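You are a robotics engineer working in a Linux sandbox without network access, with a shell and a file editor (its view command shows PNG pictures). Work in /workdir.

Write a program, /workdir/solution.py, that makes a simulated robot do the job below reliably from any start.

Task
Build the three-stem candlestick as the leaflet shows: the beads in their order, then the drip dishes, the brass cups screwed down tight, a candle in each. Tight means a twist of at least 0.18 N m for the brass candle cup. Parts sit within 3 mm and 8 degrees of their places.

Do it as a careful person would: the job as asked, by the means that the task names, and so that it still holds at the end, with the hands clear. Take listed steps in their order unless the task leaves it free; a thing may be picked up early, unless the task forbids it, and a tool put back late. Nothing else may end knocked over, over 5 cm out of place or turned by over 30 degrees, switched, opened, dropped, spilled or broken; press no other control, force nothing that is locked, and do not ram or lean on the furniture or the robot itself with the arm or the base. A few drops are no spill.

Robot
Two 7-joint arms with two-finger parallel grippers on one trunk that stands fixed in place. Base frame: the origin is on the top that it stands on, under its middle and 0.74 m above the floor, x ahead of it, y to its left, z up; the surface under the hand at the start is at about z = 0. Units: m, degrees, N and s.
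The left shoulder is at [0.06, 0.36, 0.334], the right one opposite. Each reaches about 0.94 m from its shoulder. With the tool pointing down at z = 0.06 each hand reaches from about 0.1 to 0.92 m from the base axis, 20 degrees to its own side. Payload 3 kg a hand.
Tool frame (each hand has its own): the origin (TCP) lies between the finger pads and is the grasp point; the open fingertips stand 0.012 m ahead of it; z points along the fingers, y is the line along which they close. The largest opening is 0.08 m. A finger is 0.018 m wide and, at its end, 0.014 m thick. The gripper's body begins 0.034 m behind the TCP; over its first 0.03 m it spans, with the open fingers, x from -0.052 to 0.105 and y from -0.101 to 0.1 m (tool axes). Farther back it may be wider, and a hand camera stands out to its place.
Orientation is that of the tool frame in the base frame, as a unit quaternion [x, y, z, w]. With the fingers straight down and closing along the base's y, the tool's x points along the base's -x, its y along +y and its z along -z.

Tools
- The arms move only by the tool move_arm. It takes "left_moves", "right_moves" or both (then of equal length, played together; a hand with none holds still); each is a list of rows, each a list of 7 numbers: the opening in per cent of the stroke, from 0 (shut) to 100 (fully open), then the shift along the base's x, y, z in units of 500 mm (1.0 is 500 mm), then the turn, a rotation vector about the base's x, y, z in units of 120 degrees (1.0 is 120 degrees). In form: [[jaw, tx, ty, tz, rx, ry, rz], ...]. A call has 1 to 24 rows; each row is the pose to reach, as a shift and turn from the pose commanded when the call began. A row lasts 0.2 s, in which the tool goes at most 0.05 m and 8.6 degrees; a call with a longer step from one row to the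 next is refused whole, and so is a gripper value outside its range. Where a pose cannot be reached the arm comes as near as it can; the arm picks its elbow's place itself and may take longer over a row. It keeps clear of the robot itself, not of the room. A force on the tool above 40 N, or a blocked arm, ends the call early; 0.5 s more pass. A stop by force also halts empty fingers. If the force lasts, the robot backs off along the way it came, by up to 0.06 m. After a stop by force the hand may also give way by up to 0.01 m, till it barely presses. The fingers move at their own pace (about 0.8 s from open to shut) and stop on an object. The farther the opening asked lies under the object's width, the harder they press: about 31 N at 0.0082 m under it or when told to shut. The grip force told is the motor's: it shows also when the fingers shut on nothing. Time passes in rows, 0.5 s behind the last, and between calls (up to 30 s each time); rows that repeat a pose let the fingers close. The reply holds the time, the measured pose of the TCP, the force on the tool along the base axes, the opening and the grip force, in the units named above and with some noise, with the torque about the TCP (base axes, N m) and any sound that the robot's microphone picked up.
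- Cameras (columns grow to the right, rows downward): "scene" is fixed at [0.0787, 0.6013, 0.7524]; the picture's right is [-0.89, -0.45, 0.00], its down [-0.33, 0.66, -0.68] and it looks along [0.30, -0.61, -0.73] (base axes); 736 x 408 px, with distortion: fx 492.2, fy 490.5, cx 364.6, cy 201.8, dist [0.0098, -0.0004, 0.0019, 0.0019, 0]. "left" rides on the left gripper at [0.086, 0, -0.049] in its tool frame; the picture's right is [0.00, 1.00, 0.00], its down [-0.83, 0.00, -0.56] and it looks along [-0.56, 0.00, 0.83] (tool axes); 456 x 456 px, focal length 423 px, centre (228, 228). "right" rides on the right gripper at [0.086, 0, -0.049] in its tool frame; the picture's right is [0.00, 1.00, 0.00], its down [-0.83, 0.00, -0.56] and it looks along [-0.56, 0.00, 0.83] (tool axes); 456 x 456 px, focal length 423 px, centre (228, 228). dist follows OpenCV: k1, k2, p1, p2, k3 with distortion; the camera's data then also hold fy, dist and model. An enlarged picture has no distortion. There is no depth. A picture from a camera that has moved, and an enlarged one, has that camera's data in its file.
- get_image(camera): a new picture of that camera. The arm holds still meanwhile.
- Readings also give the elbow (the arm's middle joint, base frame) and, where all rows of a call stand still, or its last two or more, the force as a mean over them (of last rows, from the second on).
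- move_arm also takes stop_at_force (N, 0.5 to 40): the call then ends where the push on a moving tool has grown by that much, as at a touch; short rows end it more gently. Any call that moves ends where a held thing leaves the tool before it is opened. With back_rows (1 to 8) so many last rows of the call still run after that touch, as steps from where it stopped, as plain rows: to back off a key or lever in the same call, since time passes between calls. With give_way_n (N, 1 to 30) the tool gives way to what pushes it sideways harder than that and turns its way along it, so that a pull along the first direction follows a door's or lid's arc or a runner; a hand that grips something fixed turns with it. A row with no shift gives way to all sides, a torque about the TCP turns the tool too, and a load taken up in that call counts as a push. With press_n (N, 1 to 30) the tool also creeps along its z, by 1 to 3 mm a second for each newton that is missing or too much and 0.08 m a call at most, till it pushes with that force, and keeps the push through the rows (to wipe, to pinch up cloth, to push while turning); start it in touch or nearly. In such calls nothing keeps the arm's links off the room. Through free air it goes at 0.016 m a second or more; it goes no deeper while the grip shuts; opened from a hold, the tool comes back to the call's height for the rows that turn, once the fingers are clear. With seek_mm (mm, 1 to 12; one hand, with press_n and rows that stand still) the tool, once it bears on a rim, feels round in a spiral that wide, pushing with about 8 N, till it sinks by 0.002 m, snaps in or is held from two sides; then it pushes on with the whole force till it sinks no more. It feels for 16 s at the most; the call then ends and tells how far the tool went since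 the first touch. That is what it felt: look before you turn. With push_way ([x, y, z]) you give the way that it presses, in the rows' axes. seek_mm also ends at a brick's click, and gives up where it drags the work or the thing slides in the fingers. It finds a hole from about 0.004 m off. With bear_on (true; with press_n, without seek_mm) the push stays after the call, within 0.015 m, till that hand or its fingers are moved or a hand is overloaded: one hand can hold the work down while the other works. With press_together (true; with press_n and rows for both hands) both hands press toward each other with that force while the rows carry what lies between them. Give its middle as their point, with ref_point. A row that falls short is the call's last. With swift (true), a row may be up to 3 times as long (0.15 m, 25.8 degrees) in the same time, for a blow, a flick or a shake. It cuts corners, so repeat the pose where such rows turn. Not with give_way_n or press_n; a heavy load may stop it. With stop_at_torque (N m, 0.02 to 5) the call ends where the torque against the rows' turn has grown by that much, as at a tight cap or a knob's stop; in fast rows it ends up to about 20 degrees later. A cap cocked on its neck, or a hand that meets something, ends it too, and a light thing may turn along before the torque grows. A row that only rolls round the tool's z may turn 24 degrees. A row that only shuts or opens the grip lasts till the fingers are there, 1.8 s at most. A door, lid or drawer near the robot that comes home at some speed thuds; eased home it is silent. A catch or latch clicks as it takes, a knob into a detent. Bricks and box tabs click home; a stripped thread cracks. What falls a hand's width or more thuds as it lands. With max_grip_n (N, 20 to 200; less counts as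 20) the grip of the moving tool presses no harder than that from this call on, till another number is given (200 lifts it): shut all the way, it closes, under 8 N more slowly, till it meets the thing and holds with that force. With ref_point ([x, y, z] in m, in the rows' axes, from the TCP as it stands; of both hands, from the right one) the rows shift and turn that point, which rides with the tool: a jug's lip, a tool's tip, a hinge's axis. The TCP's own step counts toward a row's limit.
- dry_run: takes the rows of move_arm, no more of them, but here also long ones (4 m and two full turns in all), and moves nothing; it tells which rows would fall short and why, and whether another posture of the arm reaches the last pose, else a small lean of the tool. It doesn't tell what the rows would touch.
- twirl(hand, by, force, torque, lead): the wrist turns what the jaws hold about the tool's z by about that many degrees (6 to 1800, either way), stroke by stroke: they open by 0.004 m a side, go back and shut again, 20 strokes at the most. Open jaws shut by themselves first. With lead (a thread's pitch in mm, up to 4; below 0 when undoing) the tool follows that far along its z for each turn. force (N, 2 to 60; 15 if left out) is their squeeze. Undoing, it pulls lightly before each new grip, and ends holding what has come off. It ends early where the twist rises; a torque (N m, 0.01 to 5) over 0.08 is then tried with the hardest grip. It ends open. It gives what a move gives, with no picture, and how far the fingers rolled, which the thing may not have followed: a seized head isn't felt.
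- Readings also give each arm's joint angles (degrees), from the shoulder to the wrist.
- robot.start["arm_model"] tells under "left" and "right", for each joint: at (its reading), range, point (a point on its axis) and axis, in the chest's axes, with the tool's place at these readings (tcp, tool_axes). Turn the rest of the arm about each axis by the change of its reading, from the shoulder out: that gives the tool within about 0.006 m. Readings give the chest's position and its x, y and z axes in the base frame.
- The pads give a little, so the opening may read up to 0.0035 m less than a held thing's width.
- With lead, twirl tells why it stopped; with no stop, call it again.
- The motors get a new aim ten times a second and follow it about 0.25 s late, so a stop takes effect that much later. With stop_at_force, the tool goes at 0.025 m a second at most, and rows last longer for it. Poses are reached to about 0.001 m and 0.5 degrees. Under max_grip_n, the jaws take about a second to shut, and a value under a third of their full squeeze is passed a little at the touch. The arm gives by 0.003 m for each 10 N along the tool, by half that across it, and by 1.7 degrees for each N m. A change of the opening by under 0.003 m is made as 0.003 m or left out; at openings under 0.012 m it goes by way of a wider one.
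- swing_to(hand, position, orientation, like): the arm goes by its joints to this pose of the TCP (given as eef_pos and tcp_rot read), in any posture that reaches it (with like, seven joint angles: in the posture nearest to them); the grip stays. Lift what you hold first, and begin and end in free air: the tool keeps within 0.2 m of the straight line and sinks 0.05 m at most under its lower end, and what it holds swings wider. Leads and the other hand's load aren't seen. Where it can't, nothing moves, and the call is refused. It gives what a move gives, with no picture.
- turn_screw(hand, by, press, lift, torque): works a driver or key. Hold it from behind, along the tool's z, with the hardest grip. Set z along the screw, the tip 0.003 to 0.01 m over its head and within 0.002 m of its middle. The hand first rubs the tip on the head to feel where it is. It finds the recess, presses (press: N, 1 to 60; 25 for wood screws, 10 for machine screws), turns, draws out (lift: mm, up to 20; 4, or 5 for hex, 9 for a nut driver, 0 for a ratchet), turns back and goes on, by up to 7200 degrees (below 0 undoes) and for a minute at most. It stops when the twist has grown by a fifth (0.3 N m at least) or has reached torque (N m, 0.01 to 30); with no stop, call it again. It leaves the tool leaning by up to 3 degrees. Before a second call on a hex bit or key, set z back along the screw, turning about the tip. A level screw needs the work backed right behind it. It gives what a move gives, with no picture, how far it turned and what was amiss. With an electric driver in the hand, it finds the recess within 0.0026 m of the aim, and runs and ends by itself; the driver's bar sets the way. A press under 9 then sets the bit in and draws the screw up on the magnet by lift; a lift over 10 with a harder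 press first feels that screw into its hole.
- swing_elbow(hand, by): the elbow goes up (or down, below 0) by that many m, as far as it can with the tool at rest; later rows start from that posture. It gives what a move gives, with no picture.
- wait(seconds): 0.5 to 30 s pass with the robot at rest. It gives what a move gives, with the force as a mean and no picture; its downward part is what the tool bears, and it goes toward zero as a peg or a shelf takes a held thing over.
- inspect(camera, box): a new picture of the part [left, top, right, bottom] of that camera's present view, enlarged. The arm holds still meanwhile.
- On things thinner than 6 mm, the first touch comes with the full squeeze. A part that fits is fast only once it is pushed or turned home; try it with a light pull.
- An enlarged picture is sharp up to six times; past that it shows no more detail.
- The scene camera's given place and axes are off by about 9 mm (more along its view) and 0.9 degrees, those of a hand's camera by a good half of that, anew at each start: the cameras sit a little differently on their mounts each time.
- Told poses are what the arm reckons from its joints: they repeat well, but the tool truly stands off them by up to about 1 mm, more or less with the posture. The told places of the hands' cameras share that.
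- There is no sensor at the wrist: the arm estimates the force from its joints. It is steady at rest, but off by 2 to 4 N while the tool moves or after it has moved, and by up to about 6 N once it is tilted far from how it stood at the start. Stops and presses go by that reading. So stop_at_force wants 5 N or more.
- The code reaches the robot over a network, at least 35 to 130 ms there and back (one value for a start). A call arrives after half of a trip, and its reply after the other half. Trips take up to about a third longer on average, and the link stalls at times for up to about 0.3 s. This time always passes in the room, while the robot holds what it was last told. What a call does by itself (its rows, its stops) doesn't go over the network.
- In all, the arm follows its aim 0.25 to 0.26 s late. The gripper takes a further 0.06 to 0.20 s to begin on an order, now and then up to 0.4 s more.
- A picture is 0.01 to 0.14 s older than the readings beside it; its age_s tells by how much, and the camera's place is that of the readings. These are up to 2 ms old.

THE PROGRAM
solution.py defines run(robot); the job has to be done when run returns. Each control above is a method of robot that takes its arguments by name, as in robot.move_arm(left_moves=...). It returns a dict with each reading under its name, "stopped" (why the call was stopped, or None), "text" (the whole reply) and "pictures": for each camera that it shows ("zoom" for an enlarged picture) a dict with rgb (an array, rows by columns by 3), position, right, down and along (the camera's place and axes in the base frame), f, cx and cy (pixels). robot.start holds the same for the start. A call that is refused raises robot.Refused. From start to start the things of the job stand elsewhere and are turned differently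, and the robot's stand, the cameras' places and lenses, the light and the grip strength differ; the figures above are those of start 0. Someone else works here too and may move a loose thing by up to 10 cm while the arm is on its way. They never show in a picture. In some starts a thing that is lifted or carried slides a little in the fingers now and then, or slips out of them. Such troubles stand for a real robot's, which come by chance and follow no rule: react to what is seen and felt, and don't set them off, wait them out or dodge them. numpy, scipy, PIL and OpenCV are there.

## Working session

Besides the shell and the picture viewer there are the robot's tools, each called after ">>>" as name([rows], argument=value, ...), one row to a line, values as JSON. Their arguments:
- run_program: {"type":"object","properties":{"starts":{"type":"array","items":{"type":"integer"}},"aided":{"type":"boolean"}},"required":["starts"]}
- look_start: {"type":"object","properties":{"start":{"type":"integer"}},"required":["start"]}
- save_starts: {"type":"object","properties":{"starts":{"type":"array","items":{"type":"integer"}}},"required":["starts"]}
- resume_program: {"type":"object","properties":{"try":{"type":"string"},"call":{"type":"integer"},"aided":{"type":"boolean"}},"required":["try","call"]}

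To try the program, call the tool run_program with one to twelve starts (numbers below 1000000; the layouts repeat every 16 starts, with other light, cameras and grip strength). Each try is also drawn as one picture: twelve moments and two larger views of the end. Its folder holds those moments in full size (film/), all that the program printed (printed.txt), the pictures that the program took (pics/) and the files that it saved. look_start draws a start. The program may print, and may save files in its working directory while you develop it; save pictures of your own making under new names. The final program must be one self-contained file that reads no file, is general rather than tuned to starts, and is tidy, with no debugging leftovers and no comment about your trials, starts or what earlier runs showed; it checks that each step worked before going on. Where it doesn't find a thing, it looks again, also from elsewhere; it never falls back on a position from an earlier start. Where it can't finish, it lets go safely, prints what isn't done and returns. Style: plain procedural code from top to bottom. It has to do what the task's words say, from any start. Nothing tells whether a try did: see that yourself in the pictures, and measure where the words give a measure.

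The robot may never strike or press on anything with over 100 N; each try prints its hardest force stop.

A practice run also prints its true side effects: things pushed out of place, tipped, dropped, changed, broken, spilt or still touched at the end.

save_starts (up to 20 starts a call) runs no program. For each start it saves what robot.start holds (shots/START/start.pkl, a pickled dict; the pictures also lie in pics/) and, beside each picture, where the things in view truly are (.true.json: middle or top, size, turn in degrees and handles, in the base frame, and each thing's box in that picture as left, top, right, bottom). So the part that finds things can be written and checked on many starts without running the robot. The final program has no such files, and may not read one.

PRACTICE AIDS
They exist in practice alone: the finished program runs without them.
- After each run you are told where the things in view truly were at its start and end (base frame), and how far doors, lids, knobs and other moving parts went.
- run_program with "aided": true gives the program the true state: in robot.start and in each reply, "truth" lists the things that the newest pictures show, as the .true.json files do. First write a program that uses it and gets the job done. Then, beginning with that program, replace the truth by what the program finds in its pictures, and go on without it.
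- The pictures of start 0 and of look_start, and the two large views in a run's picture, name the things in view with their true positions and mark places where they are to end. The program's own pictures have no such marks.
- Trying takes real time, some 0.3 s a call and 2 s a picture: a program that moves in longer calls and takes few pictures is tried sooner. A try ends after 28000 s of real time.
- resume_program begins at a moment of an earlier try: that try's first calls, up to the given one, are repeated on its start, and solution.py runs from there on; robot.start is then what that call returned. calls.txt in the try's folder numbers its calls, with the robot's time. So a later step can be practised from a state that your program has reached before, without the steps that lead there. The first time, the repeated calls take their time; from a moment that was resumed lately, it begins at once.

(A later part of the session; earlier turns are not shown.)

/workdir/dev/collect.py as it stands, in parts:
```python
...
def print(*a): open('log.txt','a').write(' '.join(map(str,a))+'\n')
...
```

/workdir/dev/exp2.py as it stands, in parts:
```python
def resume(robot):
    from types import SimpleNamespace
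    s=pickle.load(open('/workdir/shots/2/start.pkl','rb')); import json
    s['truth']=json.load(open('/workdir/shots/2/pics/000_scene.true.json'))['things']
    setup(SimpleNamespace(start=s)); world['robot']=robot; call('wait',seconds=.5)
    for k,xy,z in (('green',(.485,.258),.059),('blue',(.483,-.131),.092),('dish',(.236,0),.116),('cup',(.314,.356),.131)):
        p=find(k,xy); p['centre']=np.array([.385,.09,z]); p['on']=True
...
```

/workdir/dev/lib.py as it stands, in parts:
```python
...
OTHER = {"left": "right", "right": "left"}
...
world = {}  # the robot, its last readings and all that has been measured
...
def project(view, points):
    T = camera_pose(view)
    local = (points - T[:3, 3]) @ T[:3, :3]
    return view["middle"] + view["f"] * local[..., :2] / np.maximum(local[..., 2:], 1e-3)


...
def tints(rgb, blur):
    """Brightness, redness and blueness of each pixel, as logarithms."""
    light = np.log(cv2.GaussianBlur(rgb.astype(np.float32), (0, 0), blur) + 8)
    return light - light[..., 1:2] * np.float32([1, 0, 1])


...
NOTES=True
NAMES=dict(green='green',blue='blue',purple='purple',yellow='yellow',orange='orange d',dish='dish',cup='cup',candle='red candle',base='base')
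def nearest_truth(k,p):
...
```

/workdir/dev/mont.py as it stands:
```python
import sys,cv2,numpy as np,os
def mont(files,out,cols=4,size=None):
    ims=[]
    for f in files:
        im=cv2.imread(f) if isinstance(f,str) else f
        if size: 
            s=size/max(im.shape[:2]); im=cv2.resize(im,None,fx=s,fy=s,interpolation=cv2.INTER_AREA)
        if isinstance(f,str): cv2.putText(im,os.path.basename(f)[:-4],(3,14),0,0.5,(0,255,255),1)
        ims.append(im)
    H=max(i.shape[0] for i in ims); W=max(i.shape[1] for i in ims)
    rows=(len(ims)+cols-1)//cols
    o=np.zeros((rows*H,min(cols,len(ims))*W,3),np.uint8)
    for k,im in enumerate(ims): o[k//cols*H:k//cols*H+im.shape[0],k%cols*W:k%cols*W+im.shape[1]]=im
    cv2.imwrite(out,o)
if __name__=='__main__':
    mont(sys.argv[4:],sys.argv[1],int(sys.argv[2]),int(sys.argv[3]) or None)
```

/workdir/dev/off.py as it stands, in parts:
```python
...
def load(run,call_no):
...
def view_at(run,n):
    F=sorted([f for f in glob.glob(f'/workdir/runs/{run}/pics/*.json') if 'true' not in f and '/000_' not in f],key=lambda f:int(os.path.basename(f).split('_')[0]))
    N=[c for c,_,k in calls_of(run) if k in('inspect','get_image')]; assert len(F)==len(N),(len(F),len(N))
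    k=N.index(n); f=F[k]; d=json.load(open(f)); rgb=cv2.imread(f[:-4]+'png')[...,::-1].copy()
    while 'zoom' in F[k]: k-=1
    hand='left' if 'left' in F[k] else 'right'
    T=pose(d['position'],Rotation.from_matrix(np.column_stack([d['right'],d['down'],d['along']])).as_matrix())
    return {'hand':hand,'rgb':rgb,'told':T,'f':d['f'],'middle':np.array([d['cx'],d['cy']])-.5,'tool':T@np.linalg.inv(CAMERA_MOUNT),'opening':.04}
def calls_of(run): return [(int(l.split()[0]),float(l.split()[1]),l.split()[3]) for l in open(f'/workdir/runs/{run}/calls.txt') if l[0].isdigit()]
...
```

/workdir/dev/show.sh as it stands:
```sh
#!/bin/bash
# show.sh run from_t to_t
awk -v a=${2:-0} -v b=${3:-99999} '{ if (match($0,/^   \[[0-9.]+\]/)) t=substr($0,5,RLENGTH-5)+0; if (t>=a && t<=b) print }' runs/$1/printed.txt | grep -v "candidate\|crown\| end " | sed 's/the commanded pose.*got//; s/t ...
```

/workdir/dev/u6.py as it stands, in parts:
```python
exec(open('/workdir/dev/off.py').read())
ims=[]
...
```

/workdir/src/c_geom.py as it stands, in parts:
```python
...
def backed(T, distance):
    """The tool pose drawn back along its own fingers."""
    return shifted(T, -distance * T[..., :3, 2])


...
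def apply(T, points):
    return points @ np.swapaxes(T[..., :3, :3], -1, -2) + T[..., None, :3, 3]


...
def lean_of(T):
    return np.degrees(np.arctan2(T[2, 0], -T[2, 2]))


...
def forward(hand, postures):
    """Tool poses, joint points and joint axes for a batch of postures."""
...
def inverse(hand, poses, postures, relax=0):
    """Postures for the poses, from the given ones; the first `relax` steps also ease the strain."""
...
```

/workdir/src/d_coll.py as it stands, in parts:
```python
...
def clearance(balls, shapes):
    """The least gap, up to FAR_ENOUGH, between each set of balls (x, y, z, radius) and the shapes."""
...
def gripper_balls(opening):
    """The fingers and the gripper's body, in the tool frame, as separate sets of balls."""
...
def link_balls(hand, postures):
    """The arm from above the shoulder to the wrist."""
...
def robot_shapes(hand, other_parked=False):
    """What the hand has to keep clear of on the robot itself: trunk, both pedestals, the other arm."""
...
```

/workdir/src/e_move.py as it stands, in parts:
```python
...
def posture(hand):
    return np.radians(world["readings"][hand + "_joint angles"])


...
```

```bash
cd /workdir && cat dev/p1.py dev/p2.py; dev/show.sh 038_start40 700 1300 | grep "plan\|dry run [lr]\|for stem\|==" | cut -c1-260; awk '$1>=838' runs/038_start45/moves.txt | cut -c1-220
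```

```text
def run(robot):
    restore(robot,'033_start3',514); h='left'; world['opening'][h]=.066
    call('wait',seconds=.5)
    T0=tool_pose(h)
    RS=robot_shapes(h)
    for dz in (0,-.02,-.04):
      for yaw in (0,-20,20,40,90):
        A=shifted(T0,(.04,0,dz)); A[:3,:3]=turn(UP,yaw)@A[:3,:3]
        P=np.array([A]+[shifted(A,(-.004*i,0,0)) for i in range(1,24)])
        r=robot.dry_run(**rows_through(h,P)); 
        g=[[round(float(tool_clearance(P[i:i+1],[b],RS)[0]),3) for b in gripper_balls(.066)] for i in (8,12,16,20)]
        print(dz,yaw,r['text'],g)
def run(robot):
    import pickle,re,time
    world.update({"robot": robot, "readings": robot.start, "held": None, "stand": None, "parts": [], "stacks": [[], [], []],
                  "floors": [box(pose((0, 0, -0.5)), (3, 3, 0.5))], "rack": [],
                  "arms": {hand: read_arm(robot.start, hand) for hand in HANDS}, "working hand": "left",
                  "opening": dict.fromkeys(HANDS, FULL_OPENING), "mount error": dict.fromkeys(HANDS, np.eye(4))})
    world["room"] = room_about(pose((0.35, 0, 0)), pose((0.5, 0, 0)), 0.3) + [box(pose((0.4, 0, 0)), (0.1, 0.35, 0.14))]
    rng=np.random.default_rng(int(robot.start['right_eef_pos'][1]*1e4)%1000); out=[]
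    for h in HANDS:
        take_turn(h); set_jaws(h,.04)
        RS=robot_shapes(h); B=gripper_balls(.04)
        for centre,n in (((.06,.36),45),((.06,-.36),20),((0,0),15)):
            done=0; t0=time.time()
            while done<n and time.time()-t0<150:
                a=rng.uniform(-2.0,2.0) if centre[1] else rng.uniform(-1.4,1.4)
                if centre[1]>0: a=rng.uniform(-2.0,.7)
                if centre[1]<0: a=rng.uniform(-.3,1.8)
                d=np.array([np.cos(a),np.sin(a),0])
                R=tool_rotation(rng.uniform(0,360),rng.choice([0,0,rng.uniform(-35,55)]))
                z=rng.uniform(.012,.03) if rng.random()<.7 else rng.uniform(.03,.2)
                P=np.array([pose(np.array([*centre,z])+d*r,R) for r in np.arange(.36,.05,-.003)])
                if tool_clearance(P[:1],B,world['floors'])[0]<0: continue
                g=tool_clearance(P,B[:3],RS)
                i=np.argmax(g<.045)
                if i==0 or i+23>len(P): continue
                P=P[i:i+23]; H=raised(P[0],.06)
                if tool_clearance(np.array([H,P[0]]),B,obstacles(h)).min()<.015: continue
                q,c=postures_for(h,[H[None],P[:1],P[8:9]],obstacles(h))
                if not c[0]<3: continue
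                try:
                    if not travel(h,q[0]): continue
                except Setback as e: print(e); continue
                if np.abs(posture(h)-q[0]).max()>.6:
                    try: swing(h,q[0])
                    except robot.Refused as e: print('refused',e)
                r=robot.dry_run(**rows_through(h,np.concatenate([H[None],P])))
                out.append(dict(hand=h,P=P,text=r['text'],q=posture(h),other=posture(OTHER[h]),centre=centre)); done+=1
                print(h,centre,r['text'][r['text'].find('('):][:110],flush=True)
                pickle.dump(out,open('keep.pkl','wb'))
   [731.9] == advance blue 2 call 556
   [761.7] plan blue [0.4635, -0.0474, 0.028] [0.0, 0.0, 1.0] left 0.0 0.0 1.0516 2
   [797.5] == advance yellow 1 call 593
   [797.5] plan yellow [0.3612, -0.398, 0.027] [0.0, 0.0, 1.0] right -20.0 0.0 1.0528 None
   [835.6] == advance yellow 1 call 614
   [857.4] plan yellow [0.4529, -0.4101, 0.027] [0.0, 0.0, 1.0] right 0.0 0.0 0.8902 1
   [903.7] == advance orange 1 call 658
   [903.7] plan orange [0.3746, 0.1201, 0.023] [0.0, 0.0, 1.0] right 0.0 0.0 0.1438 1
   [940.5] == advance dish 0 call 686
   [940.5] plan dish [0.2699, -0.2403, 0.02] [0.0, 0.0, 1.0] left 0.0 0.0 0.8305 0
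   [988.5] == advance dish 2 call 720
   [988.5] plan dish [0.242, -0.1492, 0.02] [0.0, 0.0, 1.0] left 0.0 0.0 0.0576 2
   [1021.0] == advance dish 1 call 751
   [1021.0] plan dish [0.1924, -0.3063, 0.0121] [-0.2455, -0.0022, 0.9694] left -26.0964 -0.032 14.3981 None
   [1032.5] dry run left hand would fall short: row 3, 4, 5 (row 3: the arm would meet the robot's body; short by 0.005 m and 0.0 degrees; no clear posture reaches the last pose from here; it does wit
dish for stem 2: the left arm found no way
   [1032.5] == recover dish 1 call 756
   [1067.6] == advance dish 1 call 779
   [1067.6] plan dish [0.1924, -0.3063, 0.0121] [-0.2455, -0.0022, 0.9694] left -26.0964 -0.032 18.3981 None
   [1086.9] dry run left hand would fall short: row 3, 4, 5 (row 3: the arm would meet the robot's body; short by 0.005 m and 0.0 degrees; no clear posture reaches the last pose from here; it does wit
dish for stem 2: the left arm found no way
   [1086.9] == recover dish 1 call 784
   [1157.2] == advance dish 1 call 832
   [1157.2] plan dish [0.1924, -0.3063, 0.0121] [-0.2455, -0.0022, 0.9694] left -26.0964 -0.032 22.3981 None
   [1188.4] dry run left hand would fall short: row 3, 4 (row 3: the arm would meet the robot's body; short by 0.011 m and 0.0 degrees; no clear posture reaches the last pose from here; it does with t
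dish for stem 2: the left arm found no way
   [1188.4] == recover dish 1 call 836
   [1262.4] == advance dish 1 call 884
   [1262.4] plan dish [0.1924, -0.3063, 0.0121] [-0.2455, -0.0022, 0.9694] left -26.0964 -0.032 26.3981 None
   [1293.2] dry run left hand would fall short: row 4, 5 (row 4: the arm would meet the robot's body; short by 0.01 m and 0.0 degrees; no clear posture reaches the last pose from here; it does with th
dish for stem 2: the left arm found no way
   [1293.2] == recover dish 1 call 888
841 1486.6 move_arm right [0.3032, 0.0777, 0.2561] [51.4, -2.3, 9.5, 133.4, 0.7, 49.1, 40.5] 0.0384 [2.1, 0.3, -0.4] None
842 1490.3 move_arm right [0.1876, 0.2174, 0.1524] [58.7, 20.1, 12.5, 133.6, -39.8, -1.2, 29.1] 0.0384 [0.2, 1.4, -1.3] None
843 1491.8 move_arm right [0.0969, 0.2171, 0.0929] [99.8, 28.3, -20.5, 133.0, -43.7, -11.1, 49.4] 0.0384 [0.7, 0.8, -1.2] None
844 1493.7 move_arm right [0.0373, 0.2164, 0.053] [117.1, 37.5, -32.1, 129.4, -49.0, -15.6, 66.1] 0.0384 [1.1, 0.1, -1.3] None
845 1494.6 move_arm right [0.0378, 0.2177, 0.0519] [117.2, 37.8, -32.3, 129.2, -48.7, -15.8, 66.0] 0.0384 [0.7, 0.3, -0.4] None
848 1498.0 move_arm right [0.0816, 0.2302, 0.0746] [112.1, 34.2, -30.3, 129.1, -45.8, -10.7, 68.5] 0.0384 [-0.5, 0.6, -1.7] None
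```

View /workdir/runs/038_start40/film.png

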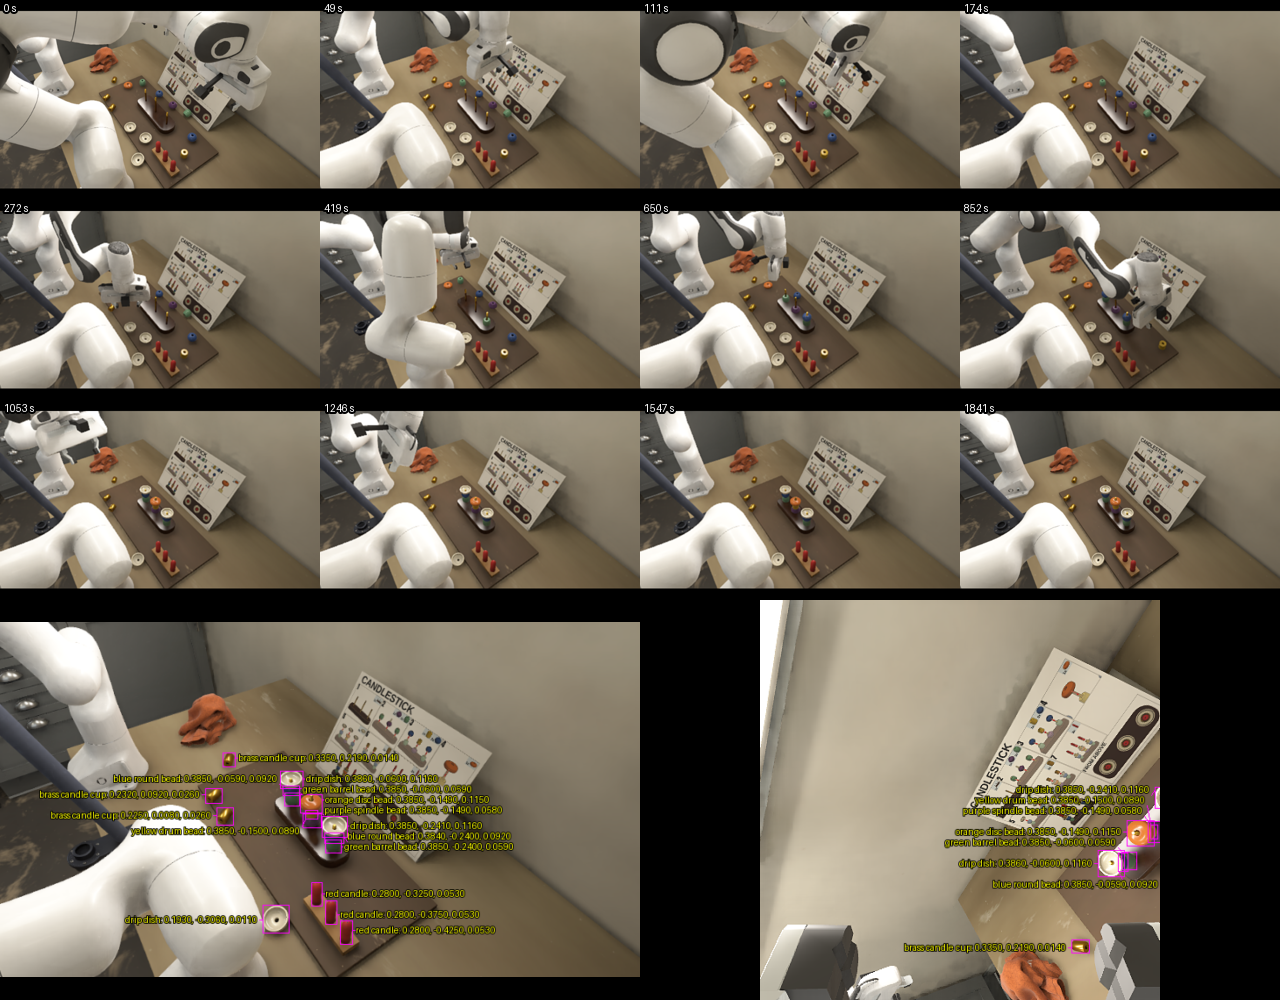

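```bash
cd /workdir && ls runs/036*/ && cat > dev/u7.py <<'E'
exec(open('/workdir/dev/off.py').read())
def report(run,c,hand,op):
    load(run,c); T=world['tried'][hand][-1]; print(run,T[:3,3],'lean',lean_of(T),'x',T[:3,0],'y',T[:3,1],np.degrees(posture(hand)).round(0),np.degrees(posture(OTHER[hand])).round(0))
    sh=[a['point'][0] for a in world['arms'].values()]
    for d in(0,.005,.01,.02):
        P=backed(T,d); out=[]
        for b in gripper_balls(op):
            W=apply(P,b[:,:3]); r=np.min([np.hypot(*(W-s)[:,:2].T) for s in sh],0)-b[:,3]; i=r.argmin(); out.append(f'{r[i]:.3f}@z{W[i,2]:.3f} {b[i,:3].round(3)}')
        q,_=inverse(hand,P[None],[posture(hand)])
        L=link_balls(hand,q); print(d,out,'links',[round(float(clearance(L,[s])[0]),3) for s in robot_shapes(hand)])
report('038_start40',756,'left',.066)
report('038_start45',846,'right',.0384)
E
python3 dev/u7.py; ls dev/t2[0-2].py; cat dev/t22.py | head -50
```

```text
runs/036_start0/:
calls.txt
film
film.png
keep.pkl
pics
printed.txt
solution.py

runs/036_start1/:
calls.txt
film
film.png
keep.pkl
pics
printed.txt
solution.py
038_start40 [ 0.193 -0.306  0.016] lean -12.0 x [ 0.969  0.136 -0.208] y [ 0.139 -0.99   0.   ] [ 61.  47.  18.  94.  -2.  42. -97.] [   1.  -80.    0.  120.   -0.   80. -114.]
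0 ['0.127@z0.007 [-0.009  0.033  0.012]', '0.124@z0.054 [-0.018  0.038 -0.035]', '0.095@z0.070 [-0.052  0.018 -0.044]', '0.118@z0.158 [ 0.     0.    -0.145]'] links [0.03, 0.03, 0.03, 0.03, 0.03, 0.03, 0.03, 0.03, 0.03, 0.03, 0.03, 0.03, 0.03]
0.005 ['0.128@z0.011 [-0.009  0.033  0.012]', '0.125@z0.059 [-0.018  0.038 -0.035]', '0.096@z0.075 [-0.052  0.018 -0.044]', '0.119@z0.163 [ 0.     0.    -0.145]'] links [0.03, 0.03, 0.03, 0.03, 0.03, 0.03, 0.03, 0.03, 0.03, 0.03, 0.03, 0.03, 0.03]
0.01 ['0.129@z0.016 [-0.009  0.033  0.012]', '0.126@z0.064 [-0.018  0.038 -0.035]', '0.097@z0.080 [-0.052  0.018 -0.044]', '0.120@z0.168 [ 0.     0.    -0.145]'] links [0.03, 0.03, 0.03, 0.03, 0.03, 0.03, 0.03, 0.03, 0.03, 0.03, 0.03, 0.03, 0.03]
0.02 ['0.131@z0.026 [-0.009  0.033  0.012]', '0.128@z0.074 [-0.018  0.038 -0.035]', '0.099@z0.090 [-0.052  0.018 -0.044]', '0.122@z0.178 [ 0.     0.    -0.145]'] links [0.03, 0.03, 0.03, 0.03, 0.03, 0.03, 0.03, 0.03, 0.03, 0.03, 0.03, 0.03, 0.03]
038_start45 [0.041 0.235 0.017] lean -28.0 x [-0.153 -0.87  -0.469] y [-0.985  0.174  0.   ] [117.  38. -32. 129. -49. -16.  66.] [   0.  -80.    0.  120.   -0.   80. -114.]
0 ['0.113@z0.011 [-0.009  0.019  0.012]', '0.122@z0.057 [-0.018  0.    -0.035]', '0.097@z0.081 [-0.052  0.006 -0.044]', '0.132@z0.088 [ 0.    0.   -0.08]'] links [-0.101, 0.03, 0.03, 0.03, 0.03, 0.03, 0.03, 0.03, 0.03, 0.03, 0.03, 0.03, 0.03]
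0.005 ['0.115@z0.015 [-0.009  0.019  0.012]', '0.124@z0.061 [-0.018  0.    -0.035]', '0.099@z0.085 [-0.052  0.006 -0.044]', '0.134@z0.092 [ 0.    0.   -0.08]'] links [-0.102, 0.03, 0.03, 0.03, 0.03, 0.03, 0.03, 0.03, 0.03, 0.03, 0.03, 0.03, 0.03]
0.01 ['0.118@z0.020 [-0.009  0.019  0.012]', '0.126@z0.066 [-0.018  0.    -0.035]', '0.102@z0.089 [-0.052  0.006 -0.044]', '0.136@z0.097 [ 0.    0.   -0.08]'] links [-0.102, 0.03, 0.03, 0.03, 0.03, 0.03, 0.03, 0.03, 0.03, 0.03, 0.03, 0.03, 0.03]
0.02 ['0.122@z0.029 [-0.009  0.019  0.012]', '0.131@z0.074 [-0.018  0.    -0.035]', '0.106@z0.098 [-0.052  0.006 -0.044]', '0.141@z0.106 [ 0.    0.   -0.08]'] links [-0.099, 0.03, 0.03, 0.03, 0.03, 0.03, 0.03, 0.03, 0.03, 0.03, 0.03, 0.03, 0.03]
dev/t20.py
dev/t21.py
dev/t22.py
exec(open('dev/off.py').read())
import glob
for f in sorted(glob.glob('/tmp/noway_*')):
    w,pl=pickle.load(open(f,'rb')); world.clear(); world.update(w); h=pl['hand']; S=obstacles(h); c,T,q=pl['picks'][0]
    for room in (.02,.008):
        t=time.time(); r=find_route(h,q,S,room); print(f,h,room,r is not None,round(time.time()-t,1))
        if r:
            for n in r: print('    ',np.degrees(n).round(),forward(h,n)[0][0,:3,3])
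            break
t=time.time(); find_route(h,np.radians(READY)+.3,S,.02); print(time.time()-t)
```

```bash
cd /workdir && cat > dev/u8.py <<'E'
exec(open('/workdir/dev/off.py').read())
load('038_start45',846)
for q in ([58.7,20.1,12.5,133.6,-39.8,-1.2,29.1],[99.8,28.3,-20.5,133.0,-43.7,-11.1,49.4],[117.2,37.8,-32.3,129.2,-48.7,-15.8,66.0]):
    T,p,a=forward('right',np.radians(q)); print(p[0,3],p[0,4],p[0,6],T[0,:3,3]); L=link_balls('right',np.radians([q]))[0]; print((np.hypot(L[:,0],L[:,1])-L[:,3]-.04).round(3))
for q in world['trail']['right'][-4:]: print(np.degrees(q).round(0))
E
python3 dev/u8.py; tail -8 runs/038_start45/calls.txt
```

```text
[ 0.141 -0.193  0.603] [0.202 0.047 0.298] [0.179 0.171 0.24 ] [0.187 0.217 0.152]
[0.201 0.188 0.171 0.09  0.088 0.081 0.087 0.031 0.092 0.029 0.105 0.039]
[ 0.051 -0.14   0.576] [0.137 0.06  0.249] [0.089 0.171 0.181] [0.097 0.217 0.093]
[ 0.15   0.12   0.068  0.023 -0.027 -0.022  0.    -0.041  0.02  -0.035  0.047 -0.014]
[-0.014 -0.118  0.541] [0.095 0.077 0.219] [0.03  0.172 0.141] [0.039 0.218 0.053]
[ 0.129  0.096  0.012  0.024 -0.089 -0.092 -0.052 -0.074 -0.018 -0.071  0.021 -0.037]
[ 32. -16.   1. 119.  33.  88.  68.]
[ 51.  -2.  10. 133.   1.  49.  40.]
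[ 59.  20.  12. 134. -40.  -1.  29.]
[100.  28. -20. 133. -44. -11.  49.]
839 1486.6 s move_arm
840 1490.3 s move_arm
841 1491.8 s move_arm
842 1493.7 s move_arm
843 1494.6 s move_arm
844 1494.7 s dry_run
845 1496.4 s wait
846 1498.0 s move_arm
```

View /workdir/runs/038_start45/film.png

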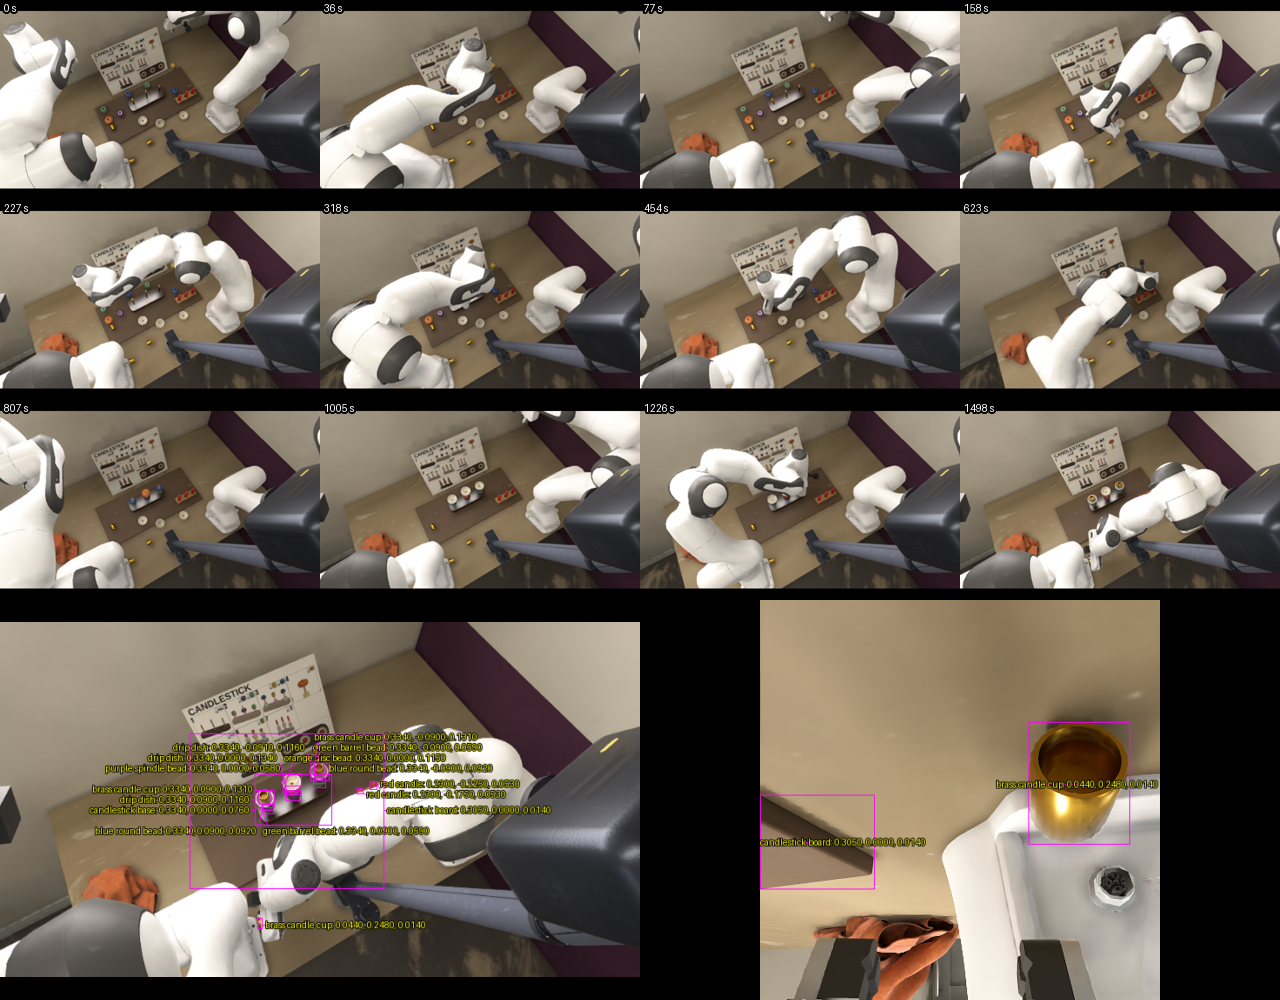

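```bash
cd /workdir && cat > dev/u9.py <<'E'
exec(open('/workdir/dev/off.py').read())
load('038_start45',846)
ims=[]
def draw(im,proj):
    def poly(P,col): cv2.polylines(im,[np.int32(proj(P)*4)],False,col,1,cv2.LINE_AA,2)
    a=np.linspace(0,2*np.pi,40)
    for z in(0,.1,.2,.3,.4,.5): poly(np.c_[.04*np.cos(a),.04*np.sin(a),0*a+z],(0,0,255))
    for y in(.36,-.36):
        for z in(0,.08,.16): poly(np.c_[.06+.075*np.cos(a),y+.075*np.sin(a),0*a+z],(0,200,0))
    return im
for f in ('runs/038_start45/pics/000_scene','runs/038_start40/pics/000_scene'):
    d=json.load(open(f+'.json')); im=cv2.resize(cv2.imread(f+'.png'),None,fx=1.5,fy=1.5,interpolation=cv2.INTER_CUBIC)
    R=np.array([d['right'],d['down'],d['along']])
    def proj(P):
        L=(P-d['position'])@R.T; return 1.5*(np.array([d['cx'],d['cy']])+d['f']*L[:,:2]/L[:,2:])
    ims.append(draw(im,proj))
C=[n for n,t,k in calls_of('038_start45') if k=='get_image'][3:5]; row=[]
for n in C:
    v=view_at('038_start45',n); im=cv2.resize(v['rgb'][...,::-1],(552,552)); row.append(draw(im,lambda P:project(v,P[P[:,2]<.35] if (P[:,2]<.35).any() else P*(1,1,0))*552/456))
cv2.imwrite('view/pole.png',np.vstack([ims[0],np.hstack(row)]))
E
python3 dev/u9.py
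```

```text
(no output)
```

View /workdir/view/pole.png

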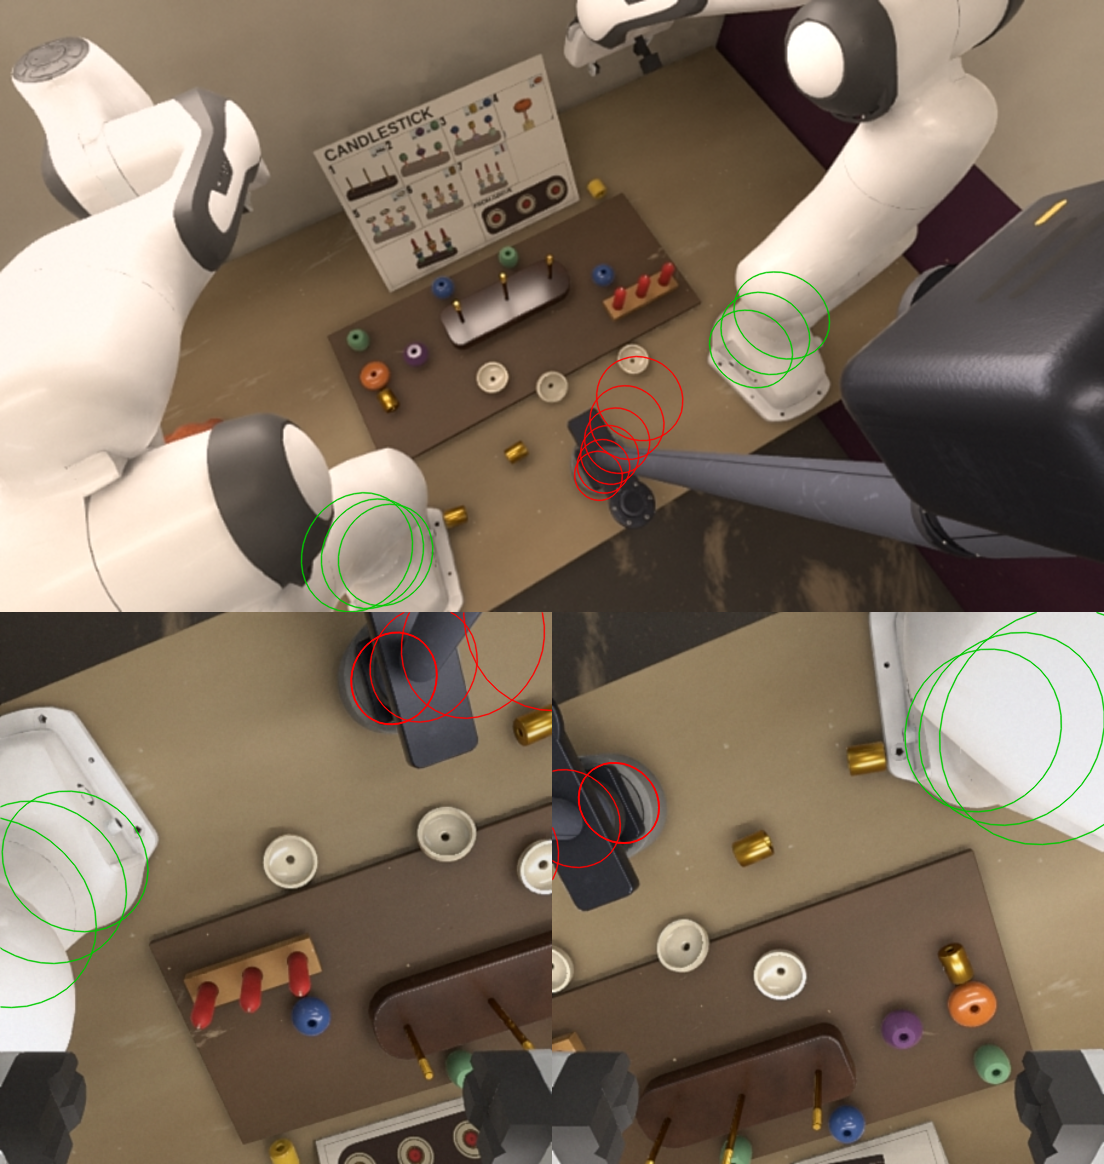

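```bash
cd /workdir && python3 dev/mont.py view/m.png 4 500 $(for s in $(seq 0 15); do echo shots/$s/pics/000_scene.png; done); for s in $(seq 0 15); do python3 -c "
import json,pickle;d=json.load(open('shots/$s/pics/000_scene.json'));S=pickle.load(open('shots/$s/start.pkl','rb'));print($s,d['position'],d['along'],S['chest position'],S['arm_model']['left']['point'][0],S['arm_model']['right']['point'][0])"; done
```

```text
0 [0.0787, 0.6013, 0.7524] [0.3049, -0.6076, -0.7334] [-0.0002, -0.0, 0.3339] [0.06, 0.36, 0.0] [0.06, -0.36, 0.0]
1 [0.1091, -0.1394, 0.993] [0.1663, 0.116, -0.9792] [-0.0001, 0.0, 0.334] [0.06, 0.36, 0.0] [0.06, -0.36, 0.0]
2 [0.0782, 0.0694, 1.0423] [0.2094, -0.0586, -0.9761] [0.0, 0.0001, 0.3341] [0.06, 0.36, 0.0] [0.06, -0.36, 0.0]
3 [0.0751, 0.6833, 0.655] [0.3995, -0.7038, -0.5874] [-0.0, 0.0002, 0.334] [0.06, 0.36, 0.0] [0.06, -0.36, 0.0]
4 [0.0955, 0.0451, 1.0239] [0.1887, -0.0597, -0.9802] [0.0001, 0.0001, 0.3339] [0.06, 0.36, 0.0] [0.06, -0.36, 0.0]
5 [0.0825, 0.7255, 0.6449] [0.3823, -0.6947, -0.6093] [-0.0, -0.0, 0.3339] [0.06, 0.36, 0.0] [0.06, -0.36, 0.0]
6 [0.0956, 0.1382, 1.0815] [0.2563, -0.253, -0.9329] [-0.0002, 0.0, 0.3339] [0.06, 0.36, 0.0] [0.06, -0.36, 0.0]
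7 [-0.077, -0.0403, 0.9946] [0.3354, 0.0513, -0.9407] [-0.0, -0.0, 0.3339] [0.06, 0.36, 0.0] [0.06, -0.36, 0.0]
8 [0.0023, -0.7317, 0.7139] [0.3779, 0.6514, -0.6579] [-0.0001, -0.0001, 0.334] [0.06, 0.36, 0.0] [0.06, -0.36, 0.0]
9 [-0.0917, -0.0011, 0.8813] [0.4471, -0.007, -0.8944] [-0.0002, 0.0001, 0.3339] [0.06, 0.36, 0.0] [0.06, -0.36, 0.0]
10 [0.1224, 0.6373, 0.7165] [0.3532, -0.6058, -0.7129] [-0.0, 0.0001, 0.3339] [0.06, 0.36, 0.0] [0.06, -0.36, 0.0]
11 [0.106, 0.6883, 0.6745] [0.373, -0.6974, -0.612] [0.0, 0.0001, 0.334] [0.06, 0.36, 0.0] [0.06, -0.36, 0.0]
12 [0.1229, 0.6031, 0.7116] [0.2921, -0.6649, -0.6875] [-0.0001, -0.0001, 0.3339] [0.06, 0.36, 0.0] [0.06, -0.36, 0.0]
13 [-0.0429, 0.1178, 1.0564] [0.3201, -0.1709, -0.9318] [0.0001, -0.0001, 0.3341] [0.06, 0.36, 0.0] [0.06, -0.36, 0.0]
14 [0.0848, 0.7082, 0.7142] [0.2295, -0.7311, -0.6425] [-0.0001, 0.0001, 0.3341] [0.06, 0.36, 0.0] [0.06, -0.36, 0.0]
15 [-0.1407, -0.2652, 0.9391] [0.4385, 0.3534, -0.8263] [-0.0001, -0.0002, 0.334] [0.06, 0.36, 0.0] [0.06, -0.36, 0.0]
```

View /workdir/view/m.png

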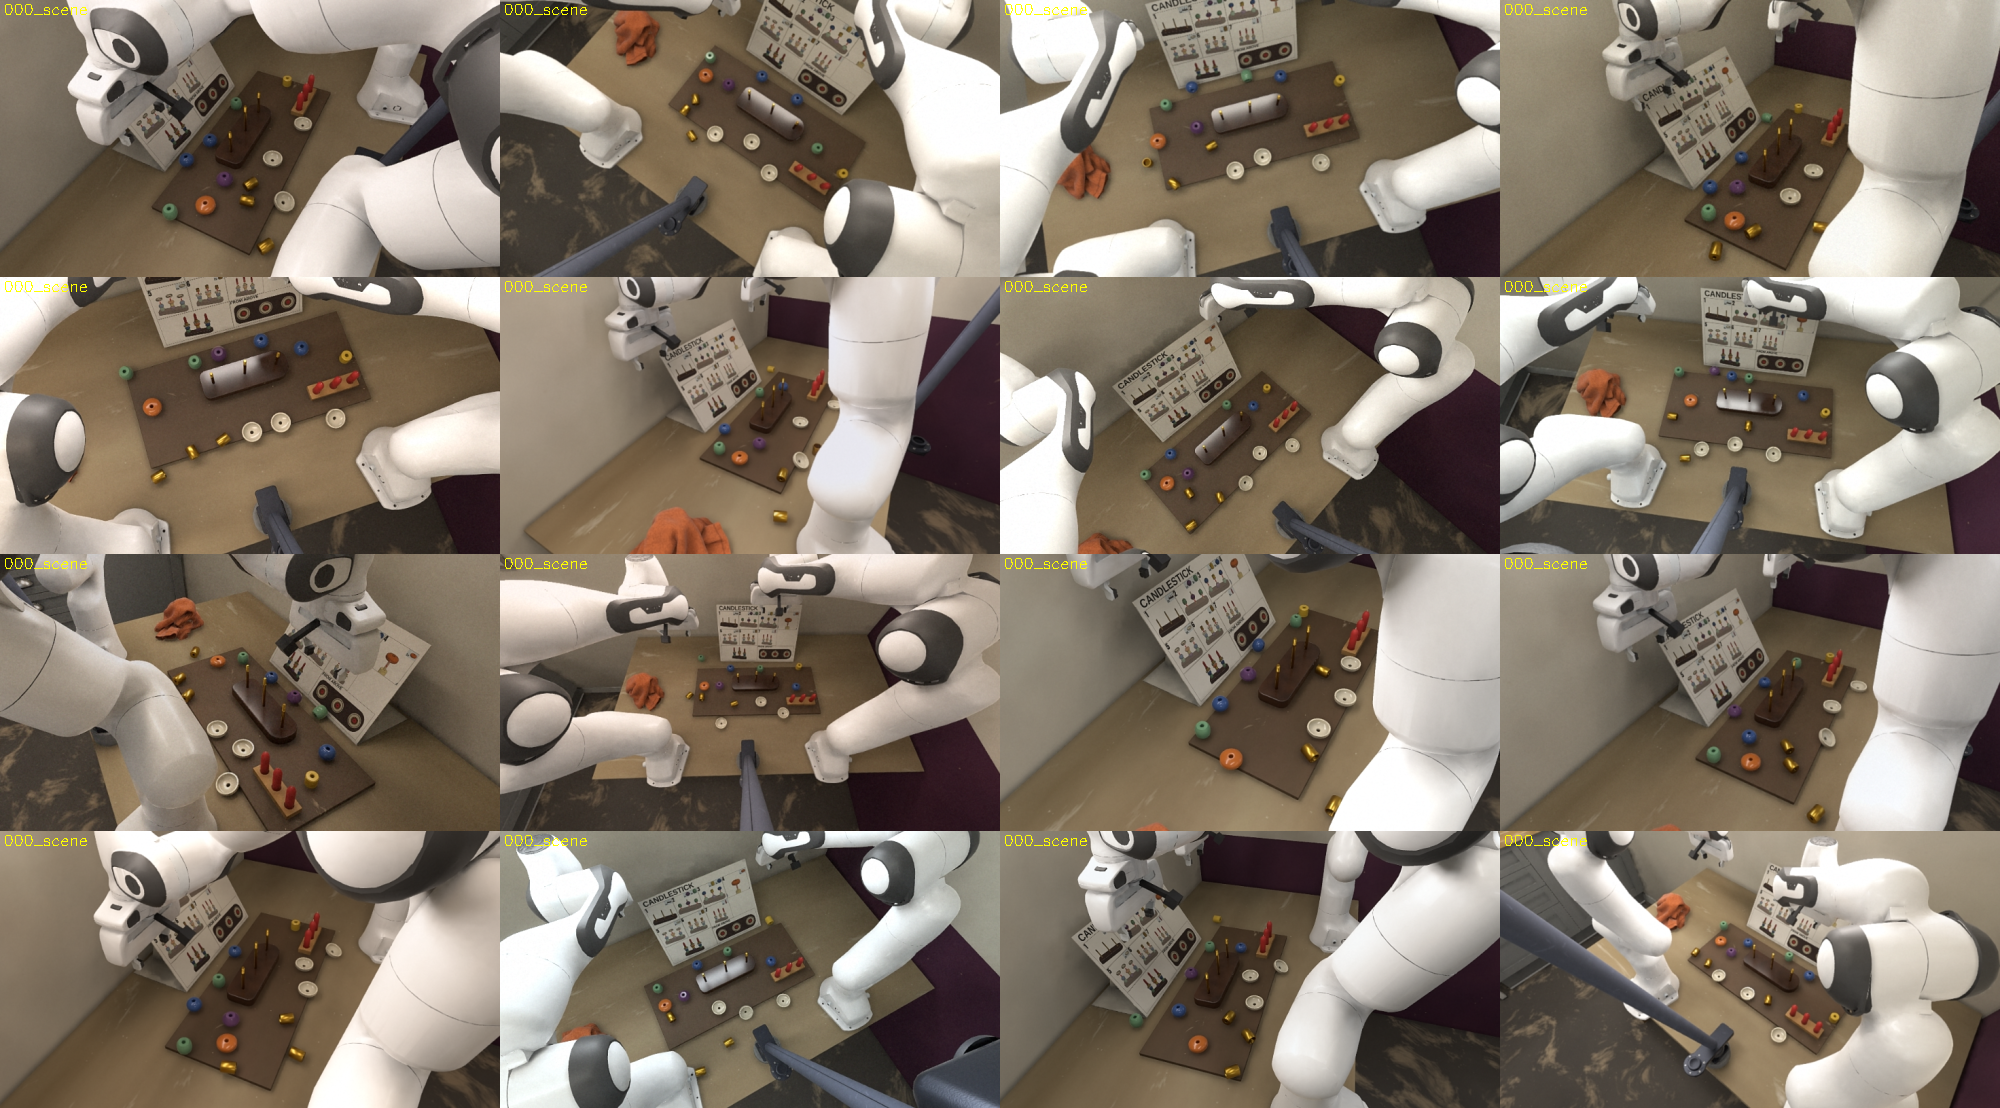

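```bash
cd /workdir && cat > dev/u10.py <<'E'
exec(open('/workdir/dev/off.py').read())
ims=[]
for s in (15,1,5,0):
    f=f'shots/{s}/pics/000_scene'; d=json.load(open(f+'.json')); im=cv2.resize(cv2.imread(f+'.png'),None,fx=1.3,fy=1.3,interpolation=cv2.INTER_CUBIC)
    R=np.array([d['right'],d['down'],d['along']])
    def proj(P):
        L=(P-d['position'])@R.T; return 1.3*(np.array([d['cx'],d['cy']])+d['f']*L[:,:2]/L[:,2:])
    for z in np.arange(0,.71,.1):
        for x in np.arange(-.4,.11,.1):
            P=np.array([[x,0,z]])
            if ((P-d['position'])@R.T)[0,2]>.1:
                p=np.int32(proj(P)[0]); cv2.circle(im,p,2,(0,0,255),-1); cv2.putText(im,f'{x*10:.0f},{z*10:.0f}',p+3,0,.35,(0,255,255))
    ims.append(im)
cv2.imwrite('view/pole.png',np.vstack([np.hstack(ims[:2]),np.hstack(ims[2:])]))
for s in range(16):
    f=f'shots/{s}/pics/000_scene'; d=json.load(open(f+'.json')); rgb=cv2.imread(f+'.png')[...,::-1].copy()
    t=tints(rgb,1); m=(t[...,0]>.55)&(t[...,2]<-.15)
    n,lab,st,c=cv2.connectedComponentsWithStats(m.astype(np.uint8)); k=1+st[1:,4].argmax() if n>1 else 0
    if k and st[k,4]>900:
        px=np.argwhere(lab==k)[:,::-1]; R=np.array([d['right'],d['down'],d['along']]); r=np.c_[(px-[d['cx'],d['cy']])/d['f'],np.ones(len(px))]@R
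        P=d['position']+r*((.02-d['position'][2])/r[:,2:]); 
        T=json.load(open(f+'.true.json')); T=T if isinstance(T,list) else T.get('things',T); cs=[o['centre'] for o in T if 'red candle' in o['name']]
        print(s,P.min(0)[:2],P.max(0)[:2],'candles',cs[:1])
E
python3 dev/u10.py
```

```text
1 [0.253 0.443] [0.446 0.63 ] candles [[0.28, -0.225, 0.053]]
2 [0.246 0.464] [0.401 0.59 ] candles [[0.28, -0.175, 0.053]]
5 [0.261 0.44 ] [0.464 0.596] candles [[0.28, -0.225, 0.053]]
6 [0.323 0.476] [0.441 0.613] candles [[0.28, -0.225, 0.053]]
7 [0.187 0.498] [0.36  0.657] candles [[0.23, -0.175, 0.053]]
8 [0.261 0.339] [0.48  0.637] candles [[0.28, -0.325, 0.053]]
9 [0.247 0.434] [0.452 0.629] candles [[0.28, -0.225, 0.053]]
15 [0.301 0.518] [0.464 0.706] candles [[0.28, -0.125, 0.053]]
```

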